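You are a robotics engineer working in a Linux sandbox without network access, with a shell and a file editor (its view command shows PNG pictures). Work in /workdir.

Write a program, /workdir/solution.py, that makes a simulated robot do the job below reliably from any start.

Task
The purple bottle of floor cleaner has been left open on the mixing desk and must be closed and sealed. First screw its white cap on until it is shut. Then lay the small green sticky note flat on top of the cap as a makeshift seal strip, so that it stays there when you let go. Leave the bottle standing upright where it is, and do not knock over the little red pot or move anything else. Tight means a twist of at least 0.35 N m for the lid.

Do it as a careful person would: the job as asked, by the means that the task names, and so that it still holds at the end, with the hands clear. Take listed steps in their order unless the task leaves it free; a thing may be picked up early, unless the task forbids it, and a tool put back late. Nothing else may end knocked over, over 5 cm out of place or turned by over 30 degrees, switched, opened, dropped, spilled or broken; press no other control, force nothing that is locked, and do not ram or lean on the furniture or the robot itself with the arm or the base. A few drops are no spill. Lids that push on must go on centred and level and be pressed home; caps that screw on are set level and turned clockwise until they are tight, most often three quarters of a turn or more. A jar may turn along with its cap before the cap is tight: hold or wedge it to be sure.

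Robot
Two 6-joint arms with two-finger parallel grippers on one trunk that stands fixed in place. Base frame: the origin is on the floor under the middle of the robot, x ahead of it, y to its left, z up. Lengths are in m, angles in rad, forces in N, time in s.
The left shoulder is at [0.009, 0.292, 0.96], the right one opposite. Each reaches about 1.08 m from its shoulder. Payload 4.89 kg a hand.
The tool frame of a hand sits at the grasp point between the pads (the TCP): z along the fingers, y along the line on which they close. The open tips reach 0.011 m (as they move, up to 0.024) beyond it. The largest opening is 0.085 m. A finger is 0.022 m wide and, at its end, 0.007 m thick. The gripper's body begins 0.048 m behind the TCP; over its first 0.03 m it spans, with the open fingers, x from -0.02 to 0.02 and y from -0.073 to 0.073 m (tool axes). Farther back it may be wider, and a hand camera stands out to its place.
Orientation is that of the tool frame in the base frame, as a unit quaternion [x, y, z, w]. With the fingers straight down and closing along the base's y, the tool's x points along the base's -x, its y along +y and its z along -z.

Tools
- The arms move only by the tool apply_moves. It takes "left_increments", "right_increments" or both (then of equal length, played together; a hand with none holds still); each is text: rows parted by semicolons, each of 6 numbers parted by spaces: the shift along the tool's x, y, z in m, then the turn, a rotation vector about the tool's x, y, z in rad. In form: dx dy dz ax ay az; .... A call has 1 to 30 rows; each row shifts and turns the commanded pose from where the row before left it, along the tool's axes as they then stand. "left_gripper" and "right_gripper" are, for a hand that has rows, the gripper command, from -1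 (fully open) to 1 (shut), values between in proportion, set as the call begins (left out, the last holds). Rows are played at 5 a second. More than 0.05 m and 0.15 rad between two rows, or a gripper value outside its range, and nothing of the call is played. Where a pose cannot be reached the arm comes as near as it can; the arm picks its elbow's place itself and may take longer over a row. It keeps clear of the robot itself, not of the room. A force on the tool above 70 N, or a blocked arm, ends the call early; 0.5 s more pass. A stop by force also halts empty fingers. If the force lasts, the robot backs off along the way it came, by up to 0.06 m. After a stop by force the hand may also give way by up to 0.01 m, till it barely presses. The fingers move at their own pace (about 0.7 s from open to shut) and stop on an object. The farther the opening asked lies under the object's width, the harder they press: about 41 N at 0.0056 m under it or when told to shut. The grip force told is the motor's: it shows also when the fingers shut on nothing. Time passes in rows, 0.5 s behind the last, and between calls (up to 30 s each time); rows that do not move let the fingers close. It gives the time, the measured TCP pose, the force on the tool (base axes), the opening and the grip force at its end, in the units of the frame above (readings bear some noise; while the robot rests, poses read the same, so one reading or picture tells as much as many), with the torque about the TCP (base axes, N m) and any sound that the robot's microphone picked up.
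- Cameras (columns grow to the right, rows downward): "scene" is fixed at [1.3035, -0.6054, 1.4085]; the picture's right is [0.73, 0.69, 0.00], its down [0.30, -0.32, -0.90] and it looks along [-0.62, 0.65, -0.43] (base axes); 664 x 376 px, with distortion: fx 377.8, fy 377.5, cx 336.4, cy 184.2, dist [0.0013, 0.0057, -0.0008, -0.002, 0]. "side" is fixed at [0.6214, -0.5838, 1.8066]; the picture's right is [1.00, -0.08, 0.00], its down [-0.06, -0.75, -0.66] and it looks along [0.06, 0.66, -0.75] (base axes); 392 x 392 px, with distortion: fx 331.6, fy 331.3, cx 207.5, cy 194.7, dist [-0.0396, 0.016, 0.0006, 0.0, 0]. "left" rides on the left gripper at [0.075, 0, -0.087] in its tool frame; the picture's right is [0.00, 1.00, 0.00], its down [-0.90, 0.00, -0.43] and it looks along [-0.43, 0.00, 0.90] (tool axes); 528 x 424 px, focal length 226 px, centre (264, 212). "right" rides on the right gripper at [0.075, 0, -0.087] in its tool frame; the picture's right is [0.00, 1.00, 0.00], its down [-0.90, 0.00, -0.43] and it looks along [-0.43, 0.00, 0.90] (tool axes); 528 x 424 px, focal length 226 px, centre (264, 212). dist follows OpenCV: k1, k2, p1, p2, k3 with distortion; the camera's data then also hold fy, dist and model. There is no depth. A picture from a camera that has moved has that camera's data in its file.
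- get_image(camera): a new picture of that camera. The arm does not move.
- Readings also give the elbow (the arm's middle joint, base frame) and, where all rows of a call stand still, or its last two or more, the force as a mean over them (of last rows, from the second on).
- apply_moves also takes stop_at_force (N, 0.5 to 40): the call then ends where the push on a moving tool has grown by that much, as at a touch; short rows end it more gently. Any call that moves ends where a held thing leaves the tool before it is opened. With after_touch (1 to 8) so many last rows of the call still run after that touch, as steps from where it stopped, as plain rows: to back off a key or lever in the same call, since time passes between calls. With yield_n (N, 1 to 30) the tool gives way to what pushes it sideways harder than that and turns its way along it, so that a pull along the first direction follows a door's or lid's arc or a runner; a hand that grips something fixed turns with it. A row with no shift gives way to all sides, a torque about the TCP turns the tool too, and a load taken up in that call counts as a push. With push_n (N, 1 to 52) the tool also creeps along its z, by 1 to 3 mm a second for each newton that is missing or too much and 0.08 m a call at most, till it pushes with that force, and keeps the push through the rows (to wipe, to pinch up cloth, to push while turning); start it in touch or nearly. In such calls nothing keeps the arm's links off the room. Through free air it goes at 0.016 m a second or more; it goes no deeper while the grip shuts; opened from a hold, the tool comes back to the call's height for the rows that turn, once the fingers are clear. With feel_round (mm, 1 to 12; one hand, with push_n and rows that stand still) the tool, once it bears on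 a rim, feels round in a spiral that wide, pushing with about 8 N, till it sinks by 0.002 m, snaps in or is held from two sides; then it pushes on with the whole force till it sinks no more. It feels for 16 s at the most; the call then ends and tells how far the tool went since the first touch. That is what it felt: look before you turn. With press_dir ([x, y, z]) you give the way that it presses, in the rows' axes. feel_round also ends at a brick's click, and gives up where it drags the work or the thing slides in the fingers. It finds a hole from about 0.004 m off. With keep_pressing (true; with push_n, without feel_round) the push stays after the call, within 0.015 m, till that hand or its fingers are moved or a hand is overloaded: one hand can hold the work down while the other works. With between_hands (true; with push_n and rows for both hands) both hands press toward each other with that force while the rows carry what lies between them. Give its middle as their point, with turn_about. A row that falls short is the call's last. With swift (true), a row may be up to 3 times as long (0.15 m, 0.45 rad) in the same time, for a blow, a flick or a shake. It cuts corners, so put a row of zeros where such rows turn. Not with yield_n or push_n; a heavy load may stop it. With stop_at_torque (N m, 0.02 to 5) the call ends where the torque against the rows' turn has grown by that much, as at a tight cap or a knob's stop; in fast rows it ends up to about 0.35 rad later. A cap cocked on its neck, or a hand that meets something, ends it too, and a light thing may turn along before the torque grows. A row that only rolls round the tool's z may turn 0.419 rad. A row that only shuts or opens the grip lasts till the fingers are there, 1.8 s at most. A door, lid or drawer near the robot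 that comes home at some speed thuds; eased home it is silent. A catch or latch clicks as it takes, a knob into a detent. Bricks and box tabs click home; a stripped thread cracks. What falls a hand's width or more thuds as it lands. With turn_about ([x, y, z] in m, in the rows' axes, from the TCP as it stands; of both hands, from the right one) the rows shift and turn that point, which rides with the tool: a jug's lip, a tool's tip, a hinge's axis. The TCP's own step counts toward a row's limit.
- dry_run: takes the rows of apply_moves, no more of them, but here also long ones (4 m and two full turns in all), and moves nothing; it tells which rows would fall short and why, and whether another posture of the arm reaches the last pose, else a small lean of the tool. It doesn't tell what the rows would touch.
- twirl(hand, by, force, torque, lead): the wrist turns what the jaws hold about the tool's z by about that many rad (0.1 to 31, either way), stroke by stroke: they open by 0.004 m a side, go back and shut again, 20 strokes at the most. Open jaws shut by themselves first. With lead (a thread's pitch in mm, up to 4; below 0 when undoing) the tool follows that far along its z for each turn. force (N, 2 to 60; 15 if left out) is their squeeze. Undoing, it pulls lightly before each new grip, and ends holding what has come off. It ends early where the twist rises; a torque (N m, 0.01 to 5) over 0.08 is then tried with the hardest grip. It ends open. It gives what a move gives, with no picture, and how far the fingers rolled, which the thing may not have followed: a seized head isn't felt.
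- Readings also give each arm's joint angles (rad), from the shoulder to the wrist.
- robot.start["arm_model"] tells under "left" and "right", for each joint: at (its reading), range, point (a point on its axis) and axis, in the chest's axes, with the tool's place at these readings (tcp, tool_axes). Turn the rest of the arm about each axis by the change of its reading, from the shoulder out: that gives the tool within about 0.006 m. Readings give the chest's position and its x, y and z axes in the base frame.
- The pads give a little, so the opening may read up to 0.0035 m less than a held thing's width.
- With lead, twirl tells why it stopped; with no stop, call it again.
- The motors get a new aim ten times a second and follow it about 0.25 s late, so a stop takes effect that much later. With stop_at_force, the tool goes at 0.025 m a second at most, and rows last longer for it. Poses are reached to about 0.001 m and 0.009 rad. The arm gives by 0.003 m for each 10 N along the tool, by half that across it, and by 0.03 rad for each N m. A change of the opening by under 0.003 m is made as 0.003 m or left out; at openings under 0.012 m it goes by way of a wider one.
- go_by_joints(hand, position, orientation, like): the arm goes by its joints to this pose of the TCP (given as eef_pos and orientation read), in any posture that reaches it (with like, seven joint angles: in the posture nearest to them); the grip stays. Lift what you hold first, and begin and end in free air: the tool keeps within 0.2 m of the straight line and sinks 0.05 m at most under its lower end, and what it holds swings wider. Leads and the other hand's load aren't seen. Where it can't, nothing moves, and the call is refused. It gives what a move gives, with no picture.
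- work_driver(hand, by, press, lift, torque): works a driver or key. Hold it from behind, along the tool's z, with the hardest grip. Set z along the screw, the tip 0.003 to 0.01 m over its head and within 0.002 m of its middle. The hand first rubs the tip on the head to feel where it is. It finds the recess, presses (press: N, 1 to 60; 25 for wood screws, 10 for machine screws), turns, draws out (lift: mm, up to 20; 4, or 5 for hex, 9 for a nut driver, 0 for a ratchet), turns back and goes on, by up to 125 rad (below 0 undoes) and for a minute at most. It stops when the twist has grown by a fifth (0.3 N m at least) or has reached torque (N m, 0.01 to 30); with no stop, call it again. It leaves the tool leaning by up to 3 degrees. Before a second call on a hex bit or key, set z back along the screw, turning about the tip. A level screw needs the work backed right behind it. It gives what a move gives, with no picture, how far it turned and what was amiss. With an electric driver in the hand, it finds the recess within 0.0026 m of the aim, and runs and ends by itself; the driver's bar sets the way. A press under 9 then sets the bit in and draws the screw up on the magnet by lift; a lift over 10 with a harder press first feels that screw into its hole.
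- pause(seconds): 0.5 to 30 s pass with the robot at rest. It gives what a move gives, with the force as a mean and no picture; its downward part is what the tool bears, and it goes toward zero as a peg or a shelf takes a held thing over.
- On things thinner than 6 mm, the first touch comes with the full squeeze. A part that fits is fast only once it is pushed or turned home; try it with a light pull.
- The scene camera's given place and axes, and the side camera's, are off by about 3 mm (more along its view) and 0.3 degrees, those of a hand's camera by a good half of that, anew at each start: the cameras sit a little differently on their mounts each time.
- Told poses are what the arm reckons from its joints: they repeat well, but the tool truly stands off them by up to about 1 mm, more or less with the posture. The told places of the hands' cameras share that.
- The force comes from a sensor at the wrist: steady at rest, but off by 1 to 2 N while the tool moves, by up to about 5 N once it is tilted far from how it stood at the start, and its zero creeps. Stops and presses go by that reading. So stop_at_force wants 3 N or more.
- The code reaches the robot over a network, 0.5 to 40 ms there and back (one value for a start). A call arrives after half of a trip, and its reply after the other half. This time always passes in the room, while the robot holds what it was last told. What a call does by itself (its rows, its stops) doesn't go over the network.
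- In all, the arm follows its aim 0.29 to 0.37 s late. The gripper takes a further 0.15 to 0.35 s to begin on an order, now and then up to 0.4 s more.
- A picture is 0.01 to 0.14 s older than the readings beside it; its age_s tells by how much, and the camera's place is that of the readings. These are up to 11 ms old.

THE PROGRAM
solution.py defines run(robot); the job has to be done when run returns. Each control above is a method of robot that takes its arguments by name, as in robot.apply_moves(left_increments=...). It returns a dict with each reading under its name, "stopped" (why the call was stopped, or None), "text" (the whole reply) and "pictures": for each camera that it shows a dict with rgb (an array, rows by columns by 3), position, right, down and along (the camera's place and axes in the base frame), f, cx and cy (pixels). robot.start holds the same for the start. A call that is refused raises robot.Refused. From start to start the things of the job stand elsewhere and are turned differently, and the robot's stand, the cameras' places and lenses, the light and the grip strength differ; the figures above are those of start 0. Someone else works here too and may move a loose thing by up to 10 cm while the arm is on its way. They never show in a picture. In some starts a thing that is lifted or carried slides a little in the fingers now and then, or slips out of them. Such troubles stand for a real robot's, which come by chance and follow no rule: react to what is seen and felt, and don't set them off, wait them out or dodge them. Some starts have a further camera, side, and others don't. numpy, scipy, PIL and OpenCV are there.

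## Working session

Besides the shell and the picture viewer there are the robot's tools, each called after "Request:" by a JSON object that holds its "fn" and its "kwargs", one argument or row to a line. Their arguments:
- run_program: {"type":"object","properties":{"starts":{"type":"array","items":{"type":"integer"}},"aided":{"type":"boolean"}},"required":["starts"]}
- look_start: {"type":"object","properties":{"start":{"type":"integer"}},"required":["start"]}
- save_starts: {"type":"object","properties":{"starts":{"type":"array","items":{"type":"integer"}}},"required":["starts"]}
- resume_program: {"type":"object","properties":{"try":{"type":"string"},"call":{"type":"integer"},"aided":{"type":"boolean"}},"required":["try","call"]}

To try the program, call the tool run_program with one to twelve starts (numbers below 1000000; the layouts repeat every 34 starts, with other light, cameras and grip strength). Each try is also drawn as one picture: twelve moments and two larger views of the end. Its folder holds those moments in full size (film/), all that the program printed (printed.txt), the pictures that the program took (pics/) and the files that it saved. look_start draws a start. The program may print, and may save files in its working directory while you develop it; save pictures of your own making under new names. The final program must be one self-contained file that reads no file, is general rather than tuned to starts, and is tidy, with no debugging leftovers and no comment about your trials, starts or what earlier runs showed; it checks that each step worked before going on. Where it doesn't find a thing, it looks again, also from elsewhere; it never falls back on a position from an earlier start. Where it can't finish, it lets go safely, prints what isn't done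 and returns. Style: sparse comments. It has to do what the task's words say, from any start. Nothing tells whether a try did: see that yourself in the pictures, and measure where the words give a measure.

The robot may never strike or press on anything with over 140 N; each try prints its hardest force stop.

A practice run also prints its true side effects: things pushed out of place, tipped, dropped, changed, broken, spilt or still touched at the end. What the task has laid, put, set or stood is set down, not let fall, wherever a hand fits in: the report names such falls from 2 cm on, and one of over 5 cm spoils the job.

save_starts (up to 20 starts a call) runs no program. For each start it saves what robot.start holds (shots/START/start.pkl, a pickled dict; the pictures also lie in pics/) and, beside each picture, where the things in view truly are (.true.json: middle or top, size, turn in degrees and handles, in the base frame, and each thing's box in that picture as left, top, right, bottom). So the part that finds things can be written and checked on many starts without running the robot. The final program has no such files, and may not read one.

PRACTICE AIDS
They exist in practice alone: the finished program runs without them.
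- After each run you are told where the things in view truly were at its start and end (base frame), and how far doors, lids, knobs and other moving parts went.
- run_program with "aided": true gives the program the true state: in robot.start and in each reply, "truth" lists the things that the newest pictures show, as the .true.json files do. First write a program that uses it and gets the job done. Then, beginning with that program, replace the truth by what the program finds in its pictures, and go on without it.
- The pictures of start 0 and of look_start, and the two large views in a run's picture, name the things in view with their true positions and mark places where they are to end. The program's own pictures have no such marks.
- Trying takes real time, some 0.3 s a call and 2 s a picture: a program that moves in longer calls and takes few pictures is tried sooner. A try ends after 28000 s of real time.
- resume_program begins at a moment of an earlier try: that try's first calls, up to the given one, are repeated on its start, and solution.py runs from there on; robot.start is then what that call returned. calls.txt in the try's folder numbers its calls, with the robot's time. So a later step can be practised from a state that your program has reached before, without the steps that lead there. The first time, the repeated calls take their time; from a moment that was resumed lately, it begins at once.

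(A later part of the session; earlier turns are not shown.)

Request:
{"fn": "run_program", "kwargs": {
  "starts": [36,40,44,45,46,47,49,50,51,52,61,66],
  "aided": true
}}

```text
start 36: the program ran to its end; ended at 483 s after 288 calls; force stops 0; side effects: none; picture: runs/035_start36/film.png
truly, at the start (base frame, m): cleaner bottle middle [1.015, 0.039, 0.968], turned 40.0 degrees; sticky note middle [0.806, 0.113, 0.894], turned -45.0 degrees; lid middle [1.032, -0.141, 0.853], turned -45.0 degrees
truly, at the end (base frame, m): cleaner bottle middle [1.013, 0.04, 0.968], turned 31.0 degrees; sticky note middle [1.013, 0.04, 1.096], turned -34.0 degrees; lid middle [1.013, 0.04, 1.083], turned 40.0 degrees; controller play button middle [0.996, 0.236, 0.956], slid to -0.0 (shut 0.0, open 0.003); controller stop button middle [0.976, 0.256, 0.956], slid to -0.0 (shut 0.0, open 0.003); jog wheel middle [1.025, 0.269, 0.986], turned to 0.0 degrees (shut 0.0, open 270.0); controller record button middle [1.016, 0.216, 0.956], slid to -0.0 (shut 0.0, open 0.003); controller rewind button middle [0.956, 0.275, 0.956], slid to -0.0 (shut 0.0, open 0.003); master fader middle [0.934, 0.309, 0.964], slid to 0.0415 (shut 0.0, open 0.085); controller click button middle [1.054, 0.299, 1.007], slid to -0.0 (shut 0.0, open 0.003); controller loop button middle [1.034, 0.318, 1.007], slid to -0.0 (shut 0.0, open 0.003); controller bounce button middle [1.074, 0.279, 1.007], slid to -0.0 (shut 0.0, open 0.003); reverb fader middle [0.904, 0.318, 0.956], slid to 0.0245 (shut 0.0, open 0.085); master mute button middle [0.984, 0.359, 1.003], slid to -0.0 (shut 0.0, open 0.003); controller mark button middle [1.072, 0.317, 1.023], slid to -0.0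 (shut 0.0, open 0.003); controller save button middle [1.053, 0.337, 1.023], slid to -0.0 (shut 0.0, open 0.003)
truly, parts that move: controller play button slides from 0 (shut) to 3 (open) mm: -0 at the start, -0 to -0 on the way, -0 at the end; controller record button slides from 0 (shut) to 3 (open) mm: -0 at the start, -0 to -0 on the way, -0 at the end; controller stop button slides from 0 (shut) to 3 (open) mm: -0 at the start, -0 to -0 on the way, -0 at the end; jog wheel turns from 0 (shut) to 270 (open) degrees: 0 at the start, 0 to 0 on the way, 0 at the end; controller rewind button slides from 0 (shut) to 3 (open) mm: -0 at the start, -0 to -0 on the way, -0 at the end; master fader slides from 0 (shut) to 85 (open) mm: 42.5 at the start, 41.5 to 42.5 on the way, 41.5 at the end; controller click button slides from 0 (shut) to 3 (open) mm: -0 at the start, -0 to -0 on the way, -0 at the end; controller bounce button slides from 0 (shut) to 3 (open) mm: -0 at the start, -0 to -0 on the way, -0 at the end
The cap is tight and the note lies on it.

start 40: the program ran to its end; ended at 293 s after 189 calls; force stops 0; side effects: none; picture: runs/035_start40/film.png
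truly, at the start (base frame, m): cleaner bottle middle [0.689, 0.031, 0.968], turned 127.0 degrees; sticky note middle [0.735, 0.113, 0.894], turned -45.0 degrees; lid middle [0.962, -0.141, 0.853], turned -45.0 degrees
truly, at the end (base frame, m): cleaner bottle middle [0.689, 0.03, 0.968], turned 131.0 degrees; sticky note middle [0.688, 0.03, 1.096], turned -75.0 degrees; lid middle [0.689, 0.03, 1.084], turned 57.0 degrees; earplug pot middle [0.708, 0.118, 0.869], turned -46.0 degrees; computer keyboard middle [0.572, 0.293, 0.851], turned -45.0 degrees; desk mat middle [0.633, 0.261, 0.842], turned -45.0 degrees; reverb fader middle [0.834, 0.318, 0.956], slid to 0.025 (shut 0.0, open 0.085); pad fader middle [0.783, 0.384, 0.962], slid to 0.0378 (shut 0.0, open 0.085); keys fader middle [0.76, 0.399, 0.959], slid to 0.0318 (shut 0.0, open 0.085); backing fader middle [0.82, 0.343, 0.961], slid to 0.0352 (shut 0.0, open 0.085); vocal fader middle [0.805, 0.367, 0.965], slid to 0.042 (shut 0.0, open 0.085); guitar fader middle [0.742, 0.42, 0.96], slid to 0.0335 (shut 0.0, open 0.085); master fader middle [0.863, 0.308, 0.965], slid to 0.042 (shut 0.0, open 0.085); bass fader middle [0.727, 0.445, 0.965], slid to 0.042 (shut 0.0, open 0.085); room fader middle [0.704, 0.46, 0.961], slid to 0.0352 (shut 0.0, open 0.085); controller rewind button middle [0.886, 0.275, 0.956], slid to -0.0 (shut 0.0, open 0.003)
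truly, parts that move: reverb fader slides from 0 (shut) to 85 (open) mm: 25.5 at the start, 25 to 25.5 on the way, 25 at the end; backing fader slides from 0 (shut) to 85 (open) mm: 35.7 at the start, 35.2 to 35.7 on the way, 35.2 at the end; pad fader slides from 0 (shut) to 85 (open) mm: 38.2 at the start, 37.8 to 38.2 on the way, 37.8 at the end; vocal fader slides from 0 (shut) to 85 (open) mm: 42.5 at the start, 42 to 42.5 on the way, 42 at the end; keys fader slides from 0 (shut) to 85 (open) mm: 32.3 at the start, 31.8 to 32.3 on the way, 31.8 at the end; guitar fader slides from 0 (shut) to 85 (open) mm: 34 at the start, 33.5 to 34 on the way, 33.5 at the end; master fader slides from 0 (shut) to 85 (open) mm: 42.5 at the start, 42 to 42.5 on the way, 42 at the end; bass fader slides from 0 (shut) to 85 (open) mm: 42.5 at the start, 42 to 42.5 on the way, 42 at the end
The cap is tight and the note lies on it.

start 44: the program ran to its end; ended at 274 s after 186 calls; force stops 0; side effects: none; picture: runs/035_start44/film.png
truly, at the start (base frame, m): cleaner bottle middle [0.847, 0.003, 0.968], turned -58.0 degrees; sticky note middle [0.735, 0.113, 0.894], turned -45.0 degrees; lid middle [0.962, -0.141, 0.853], turned -45.0 degrees
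truly, at the end (base frame, m): cleaner bottle middle [0.851, 0.003, 0.968], turned -45.0 degrees; sticky note middle [0.851, 0.003, 1.096], turned -36.0 degrees; lid middle [0.852, 0.003, 1.084], turned 61.0 degrees; earplug pot middle [0.737, 0.112, 0.869], turned -45.0 degrees; controller rewind button middle [0.885, 0.275, 0.956], slid to -0.0 (shut 0.0, open 0.003); controller stop button middle [0.905, 0.255, 0.956], slid to -0.0 (shut 0.0, open 0.003); controller play button middle [0.925, 0.236, 0.956], slid to -0.0 (shut 0.0, open 0.003); master fader middle [0.863, 0.309, 0.965], slid to 0.042 (shut 0.0, open 0.085); reverb fader middle [0.834, 0.318, 0.956], slid to 0.025 (shut 0.0, open 0.085); controller record button middle [0.945, 0.216, 0.956], slid to -0.0 (shut 0.0, open 0.003); backing fader middle [0.82, 0.344, 0.961], slid to 0.0352 (shut 0.0, open 0.085); jog wheel middle [0.954, 0.269, 0.986], turned to 0.0 degrees (shut 0.0, open 270.0); vocal fader middle [0.805, 0.367, 0.965], slid to 0.042 (shut 0.0, open 0.085); pad fader middle [0.783, 0.384, 0.962], slid to 0.0378 (shut 0.0, open 0.085); master mute button middle [0.913, 0.359, 1.003], slid to -0.0 (shut 0.0, open 0.003); controller loop button middle [0.964, 0.318, 1.007], slid to -0.0 (shut 0.0, open 0.003)
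truly, parts that move: controller rewind button slides from 0 (shut) to 3 (open) mm: -0 at the start, -0 to -0 on the way, -0 at the end; controller stop button slides from 0 (shut) to 3 (open) mm: -0 at the start, -0 to -0 on the way, -0 at the end; controller play button slides from 0 (shut) to 3 (open) mm: -0 at the start, -0 to -0 on the way, -0 at the end; master fader slides from 0 (shut) to 85 (open) mm: 42.5 at the start, 42 to 42.5 on the way, 42 at the end; reverb fader slides from 0 (shut) to 85 (open) mm: 25.5 at the start, 25 to 25.5 on the way, 25 at the end; controller record button slides from 0 (shut) to 3 (open) mm: -0 at the start, -0 to -0 on the way, -0 at the end; backing fader slides from 0 (shut) to 85 (open) mm: 35.7 at the start, 35.2 to 35.7 on the way, 35.2 at the end; jog wheel turns from 0 (shut) to 270 (open) degrees: 0 at the start, 0 to 0 on the way, 0 at the end
The cap is tight and the note lies on it.

start 45: the program ran to its end; ended at 299 s after 196 calls; force stops 0; side effects: none; picture: runs/035_start45/film.png
truly, at the start (base frame, m): cleaner bottle middle [0.721, 0.015, 0.968], turned -71.0 degrees; sticky note middle [0.7, 0.148, 0.894], turned -45.0 degrees; lid middle [0.926, -0.106, 0.853], turned -45.0 degrees
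truly, at the end (base frame, m): cleaner bottle middle [0.722, 0.014, 0.968], turned -70.0 degrees; sticky note middle [0.721, 0.013, 1.096], turned -27.0 degrees; lid middle [0.721, 0.014, 1.084], turned 54.0 degrees; earplug pot middle [0.702, 0.146, 0.869], turned -45.0 degrees; reverb fader middle [0.798, 0.353, 0.956], slid to 0.025 (shut 0.0, open 0.085); master fader middle [0.828, 0.344, 0.965], slid to 0.042 (shut 0.0, open 0.085); backing fader middle [0.785, 0.379, 0.961], slid to 0.0352 (shut 0.0, open 0.085); controller rewind button middle [0.85, 0.31, 0.956], slid to -0.0 (shut 0.0, open 0.003); desk mat middle [0.598, 0.296, 0.842], turned -45.0 degrees; controller stop button middle [0.87, 0.29, 0.956], slid to -0.0 (shut 0.0, open 0.003); vocal fader middle [0.77, 0.402, 0.965], slid to 0.042 (shut 0.0, open 0.085); controller play button middle [0.89, 0.271, 0.956], slid to -0.0 (shut 0.0, open 0.003); pad fader middle [0.748, 0.419, 0.962], slid to 0.0378 (shut 0.0, open 0.085); computer keyboard middle [0.537, 0.329, 0.851], turned -45.0 degrees; keys fader middle [0.725, 0.435, 0.959], slid to 0.0318 (shut 0.0, open 0.085); controller record button middle [0.91, 0.251, 0.956], slid to -0.0 (shut 0.0, open 0.003)
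truly, parts that move: reverb fader slides from 0 (shut) to 85 (open) mm: 25.5 at the start, 25 to 25.5 on the way, 25 at the end; master fader slides from 0 (shut) to 85 (open) mm: 42.5 at the start, 42 to 42.5 on the way, 42 at the end; backing fader slides from 0 (shut) to 85 (open) mm: 35.7 at the start, 35.2 to 35.7 on the way, 35.2 at the end; controller rewind button slides from 0 (shut) to 3 (open) mm: -0 at the start, -0 to -0 on the way, -0 at the end; controller stop button slides from 0 (shut) to 3 (open) mm: -0 at the start, -0 to -0 on the way, -0 at the end; vocal fader slides from 0 (shut) to 85 (open) mm: 42.5 at the start, 42 to 42.5 on the way, 42 at the end; controller play button slides from 0 (shut) to 3 (open) mm: -0 at the start, -0 to -0 on the way, -0 at the end; pad fader slides from 0 (shut) to 85 (open) mm: 38.2 at the start, 37.8 to 38.2 on the way, 37.8 at the end
The cap is tight and the note lies on it.

start 46: the program ran to its end; ended at 307 s after 196 calls; force stops 0; side effects: none; picture: runs/035_start46/film.png
truly, at the start (base frame, m): cleaner bottle middle [0.858, -0.054, 0.968], turned -68.0 degrees; sticky note middle [0.735, 0.113, 0.894], turned -45.0 degrees; lid middle [0.962, -0.141, 0.853], turned -45.0 degrees; computer keyboard middle [0.572, 0.294, 0.851], turned -45.0 degrees; room fader middle [0.704, 0.46, 0.961], slid to 0.0357 (shut 0.0, open 0.085); overhead fader middle [0.683, 0.479, 0.96], slid to 0.034 (shut 0.0, open 0.085); guitar fader middle [0.742, 0.42, 0.96], slid to 0.034 (shut 0.0, open 0.085); bass fader middle [0.727, 0.445, 0.965], slid to 0.0425 (shut 0.0, open 0.085); tom fader middle [0.666, 0.501, 0.963], slid to 0.0382 (shut 0.0, open 0.085); keys fader middle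 [0.76, 0.4, 0.96], slid to 0.0323 (shut 0.0, open 0.085); hat fader middle [0.639, 0.512, 0.956], slid to 0.0255 (shut 0.0, open 0.085); desk mat middle [0.633, 0.261, 0.842], turned -45.0 degrees; pad fader middle [0.783, 0.384, 0.963], slid to 0.0382 (shut 0.0, open 0.085); snare fader middle [0.628, 0.54, 0.963], slid to 0.0382 (shut 0.0, open 0.085); vocal fader middle [0.805, 0.367, 0.965], slid to 0.0425 (shut 0.0, open 0.085); kick fader middle [0.607, 0.557, 0.961], slid to 0.0357 (shut 0.0, open 0.085)
truly, at the end (base frame, m): cleaner bottle middle [0.857, -0.058, 0.968], turned -61.0 degrees; sticky note middle [0.858, -0.058, 1.096], turned -39.0 degrees; lid middle [0.857, -0.058, 1.084], turned 57.0 degrees; earplug pot middle [0.735, 0.113, 0.869], turned -45.0 degrees; controller play button middle [0.925, 0.236, 0.956], slid to -0.0 (shut 0.0, open 0.003); controller record button middle [0.945, 0.216, 0.956], slid to -0.0 (shut 0.0, open 0.003); controller stop button middle [0.905, 0.255, 0.956], slid to -0.0 (shut 0.0, open 0.003); controller rewind button middle [0.885, 0.275, 0.956], slid to -0.0 (shut 0.0, open 0.003); master fader middle [0.863, 0.309, 0.965], slid to 0.042 (shut 0.0, open 0.085); jog wheel middle [0.954, 0.269, 0.986], turned to 0.0 degrees (shut 0.0, open 270.0); reverb fader middle [0.833, 0.318, 0.956], slid to 0.025 (shut 0.0, open 0.085); backing fader middle [0.82, 0.344, 0.961], slid to 0.0352 (shut 0.0, open 0.085); controller click button middle [0.984, 0.298, 1.007], slid to -0.0 (shut 0.0, open 0.003); controller bounce button middle [1.003, 0.279, 1.007], slid to -0.0 (shut 0.0, open 0.003); controller loop button middle [0.964, 0.318, 1.007], slid to -0.0 (shut 0.0, open 0.003); vocal fader middle [0.805, 0.367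, 0.965], slid to 0.042 (shut 0.0, open 0.085)
truly, parts that move: room fader slides from 0 (shut) to 85 (open) mm: 35.7 at the start, 35.2 to 35.7 on the way, 35.2 at the end; overhead fader slides from 0 (shut) to 85 (open) mm: 34 at the start, 33.5 to 34 on the way, 33.5 at the end; guitar fader slides from 0 (shut) to 85 (open) mm: 34 at the start, 33.5 to 34 on the way, 33.5 at the end; bass fader slides from 0 (shut) to 85 (open) mm: 42.5 at the start, 42 to 42.5 on the way, 42 at the end; tom fader slides from 0 (shut) to 85 (open) mm: 38.2 at the start, 37.8 to 38.2 on the way, 37.8 at the end; keys fader slides from 0 (shut) to 85 (open) mm: 32.3 at the start, 31.8 to 32.3 on the way, 31.8 at the end; hat fader slides from 0 (shut) to 85 (open) mm: 25.5 at the start, 25 to 25.5 on the way, 25 at the end; pad fader slides from 0 (shut) to 85 (open) mm: 38.2 at the start, 37.7 to 38.2 on the way, 37.7 at the end
The cap is tight and the note lies on it.

start 47: the program ran to its end; ended at 371 s after 237 calls; force stops 0; side effects: none; picture: runs/035_start47/film.png
truly, at the start (base frame, m): cleaner bottle middle [0.795, 0.026, 0.968], turned 52.0 degrees; sticky note middle [0.735, 0.113, 0.894], turned -45.0 degrees; lid middle [0.962, -0.141, 0.853], turned -45.0 degrees
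truly, at the end (base frame, m): cleaner bottle middle [0.793, 0.028, 0.968], turned 51.0 degrees; sticky note middle [0.788, 0.028, 1.096], turned -36.0 degrees; lid middle [0.793, 0.028, 1.084], turned 75.0 degrees; earplug pot middle [0.735, 0.113, 0.869], turned -45.0 degrees; reverb fader middle [0.834, 0.318, 0.956], slid to 0.0248 (shut 0.0, open 0.085); master fader middle [0.863, 0.308, 0.964], slid to 0.0418 (shut 0.0, open 0.085); backing fader middle [0.82, 0.343, 0.961], slid to 0.035 (shut 0.0, open 0.085); controller rewind button middle [0.886, 0.275, 0.956], slid to -0.0 (shut 0.0, open 0.003); controller stop button middle [0.905, 0.255, 0.956], slid to -0.0 (shut 0.0, open 0.003); vocal fader middle [0.805, 0.367, 0.964], slid to 0.0418 (shut 0.0, open 0.085); pad fader middle [0.783, 0.384, 0.962], slid to 0.0376 (shut 0.0, open 0.085); controller play button middle [0.925, 0.235, 0.956], slid to -0.0 (shut 0.0, open 0.003); keys fader middle [0.76, 0.399, 0.959], slid to 0.0316 (shut 0.0, open 0.085); controller record button middle [0.945, 0.215, 0.956], slid to -0.0 (shut 0.0, open 0.003); jog wheel middle [0.955, 0.269, 0.986], turned to 0.0 degrees (shut 0.0, open 270.0); desk mat middle [0.632, 0.261, 0.842], turned -45.0 degrees
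truly, parts that move: reverb fader slides from 0 (shut) to 85 (open) mm: 25.5 at the start, 24.8 to 25.5 on the way, 24.8 at the end; master fader slides from 0 (shut) to 85 (open) mm: 42.5 at the start, 41.8 to 42.5 on the way, 41.8 at the end; backing fader slides from 0 (shut) to 85 (open) mm: 35.7 at the start, 35 to 35.7 on the way, 35 at the end; controller rewind button slides from 0 (shut) to 3 (open) mm: -0 at the start, -0 to -0 on the way, -0 at the end; vocal fader slides from 0 (shut) to 85 (open) mm: 42.5 at the start, 41.8 to 42.5 on the way, 41.8 at the end; controller stop button slides from 0 (shut) to 3 (open) mm: -0 at the start, -0 to -0 on the way, -0 at the end; pad fader slides from 0 (shut) to 85 (open) mm: 38.2 at the start, 37.6 to 38.2 on the way, 37.6 at the end; controller play button slides from 0 (shut) to 3 (open) mm: -0 at the start, -0 to -0 on the way, -0 at the end
Setback: the right hand stopped in row 3 (right hand): the held thing left the tool; the commanded pose is now the measured one
Setback: the right hand stopped in row 6 (right hand): the held thing left the tool; the commanded pose is now the measured one
The cap is tight and the note lies on it.

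start 49: the program ran to its end; ended at 316 s after 200 calls; force stops 0; side effects: none; picture: runs/035_start49/film.png
truly, at the start (base frame, m): cleaner bottle middle [0.96, -0.057, 0.968], turned -142.0 degrees; sticky note middle [0.806, 0.113, 0.894], turned -45.0 degrees; lid middle [1.032, -0.141, 0.853], turned -45.0 degrees
truly, at the end (base frame, m): cleaner bottle middle [0.955, -0.053, 0.968], turned -152.0 degrees; sticky note middle [0.956, -0.053, 1.096], turned -34.0 degrees; lid middle [0.955, -0.053, 1.084], turned 54.0 degrees; earplug pot middle [0.807, 0.112, 0.869], turned -45.0 degrees; controller record button middle [1.016, 0.215, 0.956], slid to -0.0 (shut 0.0, open 0.003); controller play button middle [0.996, 0.235, 0.956], slid to -0.0 (shut 0.0, open 0.003); controller stop button middle [0.976, 0.255, 0.956], slid to -0.0 (shut 0.0, open 0.003); controller rewind button middle [0.956, 0.275, 0.956], slid to -0.0 (shut 0.0, open 0.003); jog wheel middle [1.025, 0.269, 0.986], turned to 0.0 degrees (shut 0.0, open 270.0); master fader middle [0.934, 0.308, 0.965], slid to 0.0419 (shut 0.0, open 0.085); reverb fader middle [0.904, 0.318, 0.956], slid to 0.0249 (shut 0.0, open 0.085); backing fader middle [0.891, 0.343, 0.961], slid to 0.0351 (shut 0.0, open 0.085); controller bounce button middle [1.074, 0.278, 1.007], slid to -0.0 (shut 0.0, open 0.003); controller click button middle [1.054, 0.298, 1.007], slid to -0.0 (shut 0.0, open 0.003); controller loop button middle [1.035, 0.318, 1.007], slid to -0.0 (shut 0.0, open 0.003); master mute button middle [0.984, 0.359, 1.003], slid to -0.0 (shut 0.0, open 0.003)
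truly, parts that move: controller play button slides from 0 (shut) to 3 (open) mm: -0 at the start, -0 to -0 on the way, -0 at the end; controller record button slides from 0 (shut) to 3 (open) mm: -0 at the start, -0 to -0 on the way, -0 at the end; controller stop button slides from 0 (shut) to 3 (open) mm: -0 at the start, -0 to -0 on the way, -0 at the end; controller rewind button slides from 0 (shut) to 3 (open) mm: -0 at the start, -0 to -0 on the way, -0 at the end; jog wheel turns from 0 (shut) to 270 (open) degrees: 0 at the start, 0 to 0 on the way, 0 at the end; master fader slides from 0 (shut) to 85 (open) mm: 42.5 at the start, 41.9 to 42.5 on the way, 41.9 at the end; reverb fader slides from 0 (shut) to 85 (open) mm: 25.5 at the start, 24.9 to 25.5 on the way, 24.9 at the end; backing fader slides from 0 (shut) to 85 (open) mm: 35.7 at the start, 35.1 to 35.7 on the way, 35.1 at the end
The cap is tight and the note lies on it.

start 50: the program ran to its end; ended at 321 s after 211 calls; force stops 0; side effects: none; picture: runs/035_start50/film.png
truly, at the start (base frame, m): cleaner bottle middle [0.946, 0.102, 0.968], turned 22.0 degrees; sticky note middle [0.771, 0.148, 0.894], turned -45.0 degrees; lid middle [0.997, -0.106, 0.853], turned -45.0 degrees
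truly, at the end (base frame, m): cleaner bottle middle [0.945, 0.098, 0.968], turned 9.0 degrees; sticky note middle [0.943, 0.098, 1.096], turned -28.0 degrees; lid middle [0.945, 0.098, 1.083], turned 33.0 degrees; controller stop button middle [0.941, 0.29, 0.956], slid to -0.0 (shut 0.0, open 0.003); controller rewind button middle [0.921, 0.31, 0.956], slid to -0.0 (shut 0.0, open 0.003); controller play button middle [0.961, 0.271, 0.956], slid to -0.0 (shut 0.0, open 0.003); master fader middle [0.899, 0.344, 0.965], slid to 0.0419 (shut 0.0, open 0.085); jog wheel middle [0.99, 0.304, 0.986], turned to 0.0 degrees (shut 0.0, open 270.0); controller record button middle [0.98, 0.251, 0.956], slid to -0.0 (shut 0.0, open 0.003); reverb fader middle [0.869, 0.353, 0.956], slid to 0.0249 (shut 0.0, open 0.085); backing fader middle [0.856, 0.379, 0.961], slid to 0.0351 (shut 0.0, open 0.085); controller loop button middle [0.999, 0.353, 1.007], slid to -0.0 (shut 0.0, open 0.003); controller click button middle [1.019, 0.333, 1.007], slid to -0.0 (shut 0.0, open 0.003); master mute button middle [0.949, 0.394, 1.003], slid to -0.0 (shut 0.0, open 0.003); vocal fader middle [0.84, 0.402, 0.965], slid to 0.0419 (shut 0.0, open 0.085); controller bounce button middle [1.039, 0.314, 1.007], slid to -0.0 (shut 0.0, open 0.003)
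truly, parts that move: controller stop button slides from 0 (shut) to 3 (open) mm: -0 at the start, -0 to -0 on the way, -0 at the end; controller rewind button slides from 0 (shut) to 3 (open) mm: -0 at the start, -0 to -0 on the way, -0 at the end; controller play button slides from 0 (shut) to 3 (open) mm: -0 at the start, -0 to -0 on the way, -0 at the end; master fader slides from 0 (shut) to 85 (open) mm: 42.5 at the start, 41.9 to 42.5 on the way, 41.9 at the end; reverb fader slides from 0 (shut) to 85 (open) mm: 25.5 at the start, 24.9 to 25.5 on the way, 24.9 at the end; controller record button slides from 0 (shut) to 3 (open) mm: -0 at the start, -0 to -0 on the way, -0 at the end; jog wheel turns from 0 (shut) to 270 (open) degrees: 0 at the start, 0 to 0 on the way, 0 at the end; backing fader slides from 0 (shut) to 85 (open) mm: 35.7 at the start, 35.1 to 35.7 on the way, 35.1 at the end
The cap is tight and the note lies on it.

start 51: the program ran to its end; ended at 297 s after 190 calls; force stops 0; side effects: none; picture: runs/035_start51/film.png
truly, at the start (base frame, m): cleaner bottle middle [0.839, 0.11, 0.968], turned -34.0 degrees; sticky note middle [0.771, 0.078, 0.894], turned -45.0 degrees; lid middle [0.997, -0.176, 0.853], turned -45.0 degrees; computer keyboard middle [0.607, 0.258, 0.851], turned -45.0 degrees
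truly, at the end (base frame, m): cleaner bottle middle [0.839, 0.111, 0.968], turned -32.0 degrees; sticky note middle [0.838, 0.111, 1.096], turned -27.0 degrees; lid middle [0.839, 0.111, 1.084], turned 69.0 degrees; vocal fader middle [0.84, 0.332, 0.965], slid to 0.042 (shut 0.0, open 0.085); backing fader middle [0.856, 0.308, 0.961], slid to 0.0352 (shut 0.0, open 0.085); pad fader middle [0.818, 0.349, 0.962], slid to 0.0378 (shut 0.0, open 0.085); reverb fader middle [0.869, 0.283, 0.956], slid to 0.025 (shut 0.0, open 0.085); keys fader middle [0.795, 0.364, 0.959], slid to 0.0318 (shut 0.0, open 0.085); master fader middle [0.899, 0.273, 0.965], slid to 0.042 (shut 0.0, open 0.085); guitar fader middle [0.777, 0.385, 0.96], slid to 0.0335 (shut 0.0, open 0.085); bass fader middle [0.762, 0.409, 0.965], slid to 0.042 (shut 0.0, open 0.085); controller rewind button middle [0.921, 0.24, 0.956], slid to -0.0 (shut 0.0, open 0.003); vocal mute button middle [0.89, 0.382, 1.003], slid to -0.0 (shut 0.0, open 0.003); backing mute button middle [0.91, 0.362, 1.003], slid to -0.0 (shut 0.0, open 0.003); pad mute button middle [0.871, 0.401, 1.003], slid to -0.0 (shut 0.0, open 0.003); reverb mute button middle [0.929, 0.343, 1.003], slid to -0.0 (shut 0.0, open 0.003)
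truly, parts that move: backing fader slides from 0 (shut) to 85 (open) mm: 35.7 at the start, 35.2 to 35.7 on the way, 35.2 at the end; vocal fader slides from 0 (shut) to 85 (open) mm: 42.5 at the start, 42 to 42.5 on the way, 42 at the end; reverb fader slides from 0 (shut) to 85 (open) mm: 25.5 at the start, 25 to 25.5 on the way, 25 at the end; pad fader slides from 0 (shut) to 85 (open) mm: 38.2 at the start, 37.8 to 38.2 on the way, 37.8 at the end; keys fader slides from 0 (shut) to 85 (open) mm: 32.3 at the start, 31.8 to 32.3 on the way, 31.8 at the end; master fader slides from 0 (shut) to 85 (open) mm: 42.5 at the start, 42 to 42.5 on the way, 42 at the end; guitar fader slides from 0 (shut) to 85 (open) mm: 34 at the start, 33.5 to 34 on the way, 33.5 at the end; controller rewind button slides from 0 (shut) to 3 (open) mm: -0 at the start, -0 to -0 on the way, -0 at the end
The cap is tight and the note lies on it.

start 52: the program ran to its end; ended at 320 s after 212 calls; force stops 0; side effects: none; picture: runs/035_start52/film.png
truly, at the start (base frame, m): cleaner bottle middle [0.91, 0.068, 0.968], turned 156.0 degrees; sticky note middle [0.806, 0.113, 0.894], turned -45.0 degrees; lid middle [1.032, -0.141, 0.853], turned -45.0 degrees
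truly, at the end (base frame, m): cleaner bottle middle [0.91, 0.069, 0.968], turned 154.0 degrees; sticky note middle [0.912, 0.069, 1.096], turned -30.0 degrees; lid middle [0.91, 0.069, 1.084], turned 71.0 degrees; reverb fader middle [0.904, 0.318, 0.956], slid to 0.0249 (shut 0.0, open 0.085); master fader middle [0.934, 0.309, 0.965], slid to 0.0419 (shut 0.0, open 0.085); backing fader middle [0.891, 0.344, 0.961], slid to 0.0351 (shut 0.0, open 0.085); controller rewind button middle [0.956, 0.275, 0.956], slid to -0.0 (shut 0.0, open 0.003); controller stop button middle [0.976, 0.255, 0.956], slid to -0.0 (shut 0.0, open 0.003); vocal fader middle [0.876, 0.367, 0.965], slid to 0.0419 (shut 0.0, open 0.085); earplug pot middle [0.807, 0.113, 0.869], turned -45.0 degrees; controller play button middle [0.996, 0.236, 0.956], slid to -0.0 (shut 0.0, open 0.003); pad fader middle [0.854, 0.384, 0.962], slid to 0.0377 (shut 0.0, open 0.085); jog wheel middle [1.025, 0.269, 0.986], turned to 0.0 degrees (shut 0.0, open 270.0); controller record button middle [1.016, 0.216, 0.956], slid to -0.0 (shut 0.0, open 0.003); keys fader middle [0.83, 0.4, 0.959], slid to 0.0317 (shut 0.0, open 0.085); master mute button middle [0.984, 0.359, 1.003], slid to -0.0 (shut 0.0, open 0.003)
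truly, parts that move: reverb fader slides from 0 (shut) to 85 (open) mm: 25.5 at the start, 24.9 to 25.5 on the way, 24.9 at the end; master fader slides from 0 (shut) to 85 (open) mm: 42.5 at the start, 41.9 to 42.5 on the way, 41.9 at the end; controller rewind button slides from 0 (shut) to 3 (open) mm: -0 at the start, -0 to -0 on the way, -0 at the end; backing fader slides from 0 (shut) to 85 (open) mm: 35.7 at the start, 35.1 to 35.7 on the way, 35.1 at the end; controller stop button slides from 0 (shut) to 3 (open) mm: -0 at the start, -0 to -0 on the way, -0 at the end; vocal fader slides from 0 (shut) to 85 (open) mm: 42.5 at the start, 41.9 to 42.5 on the way, 41.9 at the end; controller play button slides from 0 (shut) to 3 (open) mm: -0 at the start, -0 to -0 on the way, -0 at the end; pad fader slides from 0 (shut) to 85 (open) mm: 38.2 at the start, 37.7 to 38.2 on the way, 37.7 at the end
The cap is tight and the note lies on it.

start 61: the program ran to its end; ended at 571 s after 346 calls; force stops 0; side effects: none; picture: runs/035_start61/film.png
truly, at the start (base frame, m): cleaner bottle middle [0.472, -0.484, 0.968], turned -168.0 degrees; sticky note middle [0.55, -0.39, 0.894], turned -90.0 degrees; lid middle [0.53, -0.73, 0.853], turned -90.0 degrees; computer keyboard middle [0.562, -0.147, 0.851], turned -90.0 degrees; computer mouse middle [0.57, 0.12, 0.861], turned -90.0 degrees; desk mat middle [0.582, -0.213, 0.842], turned -90.0 degrees; earplug pot middle [0.55, -0.39, 0.869], turned -90.0 degrees
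truly, at the end (base frame, m): cleaner bottle middle [0.471, -0.483, 0.968], turned -172.0 degrees; sticky note middle [0.551, -0.389, 0.894], turned -93.0 degrees; lid middle [0.471, -0.483, 1.084], turned 3.0 degrees; earplug pot middle [0.551, -0.389, 0.869], turned -93.0 degrees; controller record button middle [0.771, -0.466, 0.956], slid to -0.0 (shut 0.0, open 0.003); controller play button middle [0.771, -0.438, 0.956], slid to -0.0 (shut 0.0, open 0.003); controller stop button middle [0.771, -0.41, 0.956], slid to -0.0 (shut 0.0, open 0.003); desk mat middle [0.582, -0.213, 0.842], turned -90.0 degrees; reverb fader middle [0.764, -0.315, 0.956], slid to 0.0249 (shut 0.0, open 0.085); desk stand button middle [0.414, -0.738, 0.797], slid to -0.0 (shut 0.0, open 0.003); controller rewind button middle [0.77, -0.382, 0.956], slid to -0.0 (shut 0.0, open 0.003); master fader middle [0.779, -0.342, 0.964], slid to 0.0419 (shut 0.0, open 0.085); backing fader middle [0.773, -0.287, 0.961], slid to 0.0351 (shut 0.0, open 0.085); computer keyboard middle [0.562, -0.147, 0.851], turned -90.0 degrees; vocal fader middle [0.779, -0.26, 0.964], slid to 0.0419 (shut 0.0, open 0.085)
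truly, parts that move: reverb fader slides from 0 (shut) to 85 (open) mm: 25.5 at the start, 24.9 to 25.5 on the way, 24.9 at the end; backing fader slides from 0 (shut) to 85 (open) mm: 35.7 at the start, 35.1 to 35.7 on the way, 35.1 at the end; master fader slides from 0 (shut) to 85 (open) mm: 42.5 at the start, 41.9 to 42.5 on the way, 41.9 at the end; vocal fader slides from 0 (shut) to 85 (open) mm: 42.5 at the start, 41.9 to 42.5 on the way, 41.9 at the end; controller rewind button slides from 0 (shut) to 3 (open) mm: -0 at the start, -0 to -0 on the way, -0 at the end; pad fader slides from 0 (shut) to 85 (open) mm: 38.2 at the start, 37.6 to 38.2 on the way, 37.6 at the end; controller stop button slides from 0 (shut) to 3 (open) mm: -0 at the start, -0 to -0 on the way, -0 at the end; keys fader slides from 0 (shut) to 85 (open) mm: 32.3 at the start, 31.7 to 32.3 on the way, 31.7 at the end
Setback: the note is not in the hand
Setback: the note is not in the hand
Setback: the note is not in the hand
Setback: the note is not in the hand
Not done: the note is not on the cap (the note is not in the hand).

start 66: the program ran to its end; ended at 315 s after 196 calls; force stops 0; side effects: none; picture: runs/035_start66/film.png
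truly, at the start (base frame, m): cleaner bottle middle [0.807, -0.005, 0.968], turned -5.0 degrees; sticky note middle [0.735, 0.113, 0.894], turned -45.0 degrees; lid middle [0.962, -0.141, 0.853], turned -45.0 degrees
truly, at the end (base frame, m): cleaner bottle middle [0.805, -0.004, 0.968], turned -12.0 degrees; sticky note middle [0.804, -0.004, 1.096], turned -38.0 degrees; lid middle [0.805, -0.004, 1.083], turned 45.0 degrees; earplug pot middle [0.735, 0.114, 0.869], turned -45.0 degrees; reverb fader middle [0.833, 0.318, 0.956], slid to 0.025 (shut 0.0, open 0.085); controller rewind button middle [0.885, 0.275, 0.956], slid to -0.0 (shut 0.0, open 0.003); master fader middle [0.863, 0.309, 0.965], slid to 0.042 (shut 0.0, open 0.085); controller stop button middle [0.905, 0.255, 0.956], slid to -0.0 (shut 0.0, open 0.003); backing fader middle [0.82, 0.344, 0.961], slid to 0.0352 (shut 0.0, open 0.085); controller play button middle [0.925, 0.236, 0.956], slid to -0.0 (shut 0.0, open 0.003); controller record button middle [0.945, 0.216, 0.956], slid to -0.0 (shut 0.0, open 0.003); vocal fader middle [0.805, 0.367, 0.965], slid to 0.042 (shut 0.0, open 0.085); jog wheel middle [0.954, 0.269, 0.986], turned to 0.0 degrees (shut 0.0, open 270.0); pad fader middle [0.783, 0.384, 0.962], slid to 0.0377 (shut 0.0, open 0.085); keys fader middle [0.76, 0.4, 0.959], slid to 0.0318 (shut 0.0, open 0.085); desk mat middle [0.633, 0.261, 0.842], turned -45.0 degrees
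truly, parts that move: controller rewind button slides from 0 (shut) to 3 (open) mm: -0 at the start, -0 to -0 on the way, -0 at the end; reverb fader slides from 0 (shut) to 85 (open) mm: 25.5 at the start, 25 to 25.5 on the way, 25 at the end; master fader slides from 0 (shut) to 85 (open) mm: 42.5 at the start, 42 to 42.5 on the way, 42 at the end; controller stop button slides from 0 (shut) to 3 (open) mm: -0 at the start, -0 to -0 on the way, -0 at the end; controller play button slides from 0 (shut) to 3 (open) mm: -0 at the start, -0 to -0 on the way, -0 at the end; backing fader slides from 0 (shut) to 85 (open) mm: 35.7 at the start, 35.2 to 35.7 on the way, 35.2 at the end; controller record button slides from 0 (shut) to 3 (open) mm: -0 at the start, -0 to -0 on the way, -0 at the end; vocal fader slides from 0 (shut) to 85 (open) mm: 42.5 at the start, 42 to 42.5 on the way, 42 at the end
The cap is tight and the note lies on it.
```

```bash
cd /workdir && ls && cat runs/035_start61/dev.txt | head -150 && cat runs/035_start61/printed.txt
```

```text
__pycache__
arm.py
crop.py
dev.py
e1.py
e10.py
e2.py
e3.py
e4.py
e5.py
e6.py
e7.py
e8.py
e9.py
ed.py
kin.py
logsheet.py
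lv.py
mk.sh
mock.py
mont.py
ov.py
pics
prof.py
reach.py
reach2.py
reach3.py
reach4.py
reach5.py
rem.py
rem2.py
rot.py
rs.sh
runs
sheet.py
shots
sm.py
solution.py
src
src_031
start0
t1.py
t10.py
t11.py
t12.py
t13.py
t2.py
t3.py
t4.py
t5.py
t6.py
t7.py
t8.py
t9.py
tab.py
tplan.py
tv1.py
v
vis0.py
vis1.py
x1.py
zoom.py
   0 c3 spot bottle5 None
   1 c9 spot bottle7 [ -2.  14. -17.]
   2 c9 spot note7 [2. 0. 1.]
   3 c9 spot cap7 [-2.  2.  4.]
> hold_bottle c9 t13 Lgap 85.1 Rgap 85.1 FL [-0.  -0.1 -0.1] FR [ 1.2 -0.6  0.6]
   4 c13 bottle1 q0.94 err [ 0.3  0.4 -1.7] tilt 0 y-168 b-168.0
   5 c15 bottle2 q0.73 err [-2.9  0.4 -0.7] tilt 0 y-168 b-168.0
      stop 18 stopped in row 1 (left hand): the held thing left the tool; the commanded pose is now the 
> put_cap_on c21 t32 Lgap 73.0 Rgap 85.1 FL [-1.4  0.8  7. ] FR [ 1.2 -0.6  0.7]
   6 c25 bottle1 q0.87 err [ 1.6  0.4 -1.6] tilt 0 y-169 b-169.0
   7 c27 bottle2 q0.86 err [ 1.7  0.4 -1.7] tilt 0 y-169 b-169.0
> find_cap c29 t45 Lgap 72.3 Rgap 65.3 FL [-1.1  0.8  7.1] FR [-0.4  0.8 -1.5]
   8 c33 cap1 q1.00 err [-1.9  0.8  2.1] tilt 0 y-90 b-169.0
      lying q0.77 yaw 43   9 c33 lying1 q0.77 err [-8.1  1.   0.5] tilt 0 y-90 b-169.0
   10 c35 cap2 q1.00 err [ 0.5  0.7 -0.6] tilt 0 y-90 b-169.0
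      lying q0.51 yaw 44   11 c35 lying2 q0.51 err [-4.6  0.7 -2.9] tilt 0 y-90 b-169.0
   12 c42 cap1 q0.66 err [ 1.3  1.5 -2. ] tilt 0 y-90 b-169.0
> seat_cap c42 t68 Lgap 72.3 Rgap 38.7 FL [-1.   0.9  7.2] FR [-0.1  0.6 -1.2]
      stop 44 stopped in row 8 (right hand): the force on the tool changed by as much as was asked; the 
   13 c46 cap1 q0.91 err [ 2.1  0.6 -1.4] tilt 0 y-90 b-169.0
> screw_cap c46 t74 Lgap 72.0 Rgap 55.0 FL [-0.9  0.8  7.5] FR [-0.1  0.4 -0.8]
   14 c51 cap1 q0.94 err [ 2.2  0.6 -1.5] tilt 0 y-90 b-169.0
10:0.03 20:0.06 29:0.02    15 c61 cap1 q0.92 err [ 1.8  0.7 -1.6] tilt 0 y-118 b-169.0
39:-0.01 49:0.06 58:0.05    16 c71 cap1 q0.93 err [ 1.7  0.6 -2. ] tilt 0 y-147 b-170.0
68:0.04 78:0.01 87:0.02    17 c81 cap1 q0.91 err [ 1.7  0.6 -2.4] tilt 0 y-174 b-170.0
97:-0.01 107:0.03 116:0.00    18 c91 cap1 q0.95 err [ 1.8  0.8 -1.7] tilt 0 y157 b-170.0
      stop 94 stopped in row 5 (left hand): the held thing left the tool; the commanded pose is now the 
126:-0.02 136:0.04 145:0.07    19 c102 cap1 q0.91 err [ 2.1  1.  -2.1] tilt 0 y128 b-171.0
155:0.07 165:0.04 174:0.07       stop 108 stopped in row 1 (left hand): the held thing left the tool; the commanded pose is now the 
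   20 c113 cap1 q0.92 err [ 1.4  0.5 -2.3] tilt 0 y99 b-171.0
184:0.11 194:0.08 203:0.05    21 c123 cap1 q0.93 err [ 1.6  0.6 -1.9] tilt 0 y70 b-171.0
213:0.04 223:0.04 > clamp_bottle c127 t199 Lgap 74.2 Rgap 38.7 FL [-2.1  3.6  7.6] FR [ 3.1 -3.6  4.1]
232:0.06    22 c135 cap1 q0.93 err [ 1.4  0.9 -2.1] tilt 0 y41 b-172.0
242:0.04 252:0.07 261:0.35    23 c145 cap1 q0.93 err [ 1.3  1.2 -2.4] tilt 0 y14 b-172.0
265:0.33 269:0.46 273:0.54 277:0.55 > leave_cap c151 t236 Lgap 73.6 Rgap 38.7 FL [-2.4  4.4 20.1] FR [ 2.7 -5.7  5.7]
> release_bottle c154 t242 Lgap 73.6 Rgap 60.2 FL [-1.5  1.3 20.6] FR [ 0.   0.2 -1.1]
> take_note c158 t247 Lgap 85.1 Rgap 60.2 FL [-0.7  0.1  2.9] FR [-0.3  0.4 -1.1]
   24 c166 note1 q1.00 err [-4.6  1.3  4. ] tilt 0 yaw -0
   25 c168 note2 q1.00 err [-5.1  1.4  4.1] tilt 0 yaw -0
> peel_note c168 t269 Lgap 19.2 Rgap 60.2 FL [-0.3 -0.1  2. ] FR [0.2 0.  0.1]
   26 c173 note1 q1.00 err [-5.3  1.5  4.5] tilt 0 yaw -0
   27 c175 note2 q1.00 err [-1.9  1.4  0.1] tilt 0 yaw -0
> pinch_note c177 t288 Lgap 19.2 Rgap 28.2 FL [-0.3  0.6  2.1] FR [ 1.1 -0.4  0.5]
   28 c181 note2 q1.00 err [-3.7  1.3  3. ] tilt 0 yaw -1
      fixed [ 1.  -1.5  0.8]
      stop 183 stopped in row 3 (left hand): the force on the tool changed by as much as was asked (hand 
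> lay_note c189 t304 Lgap 0.0 Rgap 44.8 FL [-0.4  0.4  2.1] FR [ 1.2 -0.9  0. ]
   29 c194 cap1 q1.00 err [ 0.4  1.1 -1.6] tilt 0 y3 b-172.0
   30 c196 cap2 q0.98 err [ 0.8  1.2 -1.6] tilt 0 y3 b-172.0
   31 c201 note1 q0.00 err [-118.3  -63.5  218.3] tilt 0 yaw 76
!! 201 Setback: the note is not in the hand
> take_note c206 t332 Lgap 14.7 Rgap 60.2 FL [-0.8  0.8  2.6] FR [ 0.3  0.3 -0.8]
   32 c212 note1 q1.00 err [-4.3  1.1  4. ] tilt 0 yaw -0
   33 c214 note2 q1.00 err [-5.1  1.   4.3] tilt 0 yaw -0
> peel_note c214 t347 Lgap 18.9 Rgap 60.2 FL [ 0.6 -0.1  2.3] FR [-0.1  0.   0.3]
   34 c219 note1 q1.00 err [-5.1  1.5  4. ] tilt 0 yaw -0
   35 c221 note2 q0.99 err [-2.1  1.4  0. ] tilt 0 yaw -0
> pinch_note c223 t367 Lgap 18.9 Rgap 28.2 FL [0.1 0.6 2.2] FR [ 1.1 -0.3  0.5]
   36 c227 note2 q0.81 err [-4.3  1.1  2.8] tilt 1 yaw -0
      fixed [ 1.1 -0.5  0.7]
      stop 229 stopped in row 3 (left hand): the force on the tool changed by as much as was asked (hand 
> lay_note c235 t382 Lgap 0.0 Rgap 44.8 FL [0.  0.6 2.1] FR [ 1.5 -0.4 -0.1]
   37 c240 cap1 q0.93 err [ 0.1  1.2 -1.1] tilt 0 y3 b-172.0
   38 c242 cap2 q0.93 err [ 0.6  1.4 -1.2] tilt 0 y3 b-172.0
   39 c247 note1 q0.00 err [-117.8  -63.3  218.7] tilt 0 yaw 77
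!! 247 Setback: the note is not in the hand
> take_note c252 t411 Lgap 14.7 Rgap 60.8 FL [-0.7  0.7  2.8] FR [ 0.4  0.1 -1. ]
   40 c258 note1 q1.00 err [-4.2  1.7  3.8] tilt 0 yaw -0
   41 c260 note2 q1.00 err [-5.1  1.8  4.4] tilt 0 yaw -0
> peel_note c260 t426 Lgap 18.9 Rgap 60.8 FL [0.5 0.4 2.4] FR [0.1 0.  0.2]
   42 c265 note1 q1.00 err [-4.6  2.1  4. ] tilt 0 yaw 0
   43 c267 note2 q1.00 err [-1.7  1.7  0.3] tilt 0 yaw 0
> pinch_note c269 t446 Lgap 18.9 Rgap 27.5 FL [0.4 0.5 2.3] FR [ 1.1 -0.2  0.4]
   44 c273 note2 q1.00 err [-4.   1.8  2.5] tilt 0 yaw -0
      fixed [ 1.9 -0.   0.8]
      stop 275 stopped in row 1 (left hand): the force on the tool changed by as much as was asked (hand 
> lay_note c281 t460 Lgap 0.0 Rgap 44.8 FL [0.5 0.4 2.2] FR [ 1.1 -0.5  0.2]
   45 c286 cap1 q0.95 err [ 0.3  1.5 -1.2] tilt 0 y3 b-172.0
   46 c288 cap2 q0.96 err [ 0.7  1.2 -1.2] tilt 0 y3 b-172.0
   47 c293 note1 q0.00 err [-118.4  -63.6  218.7] tilt 0 yaw 78
!! 293 Setback: the note is not in the hand
> take_note c298 t490 Lgap 14.7 Rgap 60.8 FL [-0.1  1.   3.2] FR [ 0.2  0.2 -0.7]
   48 c304 note1 q1.00 err [-3.7  1.   3.5] tilt 0 yaw -0
   49 c306 note2 q0.99 err [-4.9  1.   4.3] tilt 0 yaw -0
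> peel_note c306 t504 Lgap 18.9 Rgap 60.8 FL [0.3 0.3 2.6] FR [-0.  -0.   0.2]
   50 c311 note1 q1.00 err [-5.8  1.3  4.3] tilt 0 yaw -0
   51 c313 note2 q0.99 err [-2.8  1.5  0.5] tilt 0 yaw -0
> pinch_note c315 t524 Lgap 18.9 Rgap 27.5 FL [0.2 0.9 2.4] FR [ 1.2 -0.9  0.4]
   52 c319 note2 q1.00 err [-4.5  1.7  3.4] tilt 0 yaw -0
      fixed [ 1.6 -0.8  1.2]
      stop 321 stopped in row 3 (left hand): the force on the tool changed by as much as was asked; the c
> lay_note c327 t540 Lgap 0.0 Rgap 44.8 FL [0.1 0.9 2.2] FR [ 1.3 -0.5  0.5]
   53 c332 cap1 q0.98 err [ 0.   1.2 -1.1] tilt 0 y3 b-172.0
   54 c334 cap2 q0.97 err [ 0.3  1.2 -1.1] tilt 0 y3 b-172.0
   55 c339 note1 q0.00 err [-119.   -63.4  218.8] tilt 0 yaw 79
!! 339 Setback: the note is not in the hand
> leave_cap c344 t570 Lgap 14.7 Rgap 60.8 FL [0.  1.2 3.2] FR [ 0.2  0.1 -0.4]
> release_bottle c346 t571 Lgap 14.7 Rgap 60.8 FL [-0.1  1.1  3.1] FR [ 0.3  0.2 -0.5]
!! 346 Not done: the note is not on the cap (the note is not in the hand).
Setback: the note is not in the hand
Setback: the note is not in the hand
Setback: the note is not in the hand
Setback: the note is not in the hand
Not done: the note is not on the cap (the note is not in the hand).
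```

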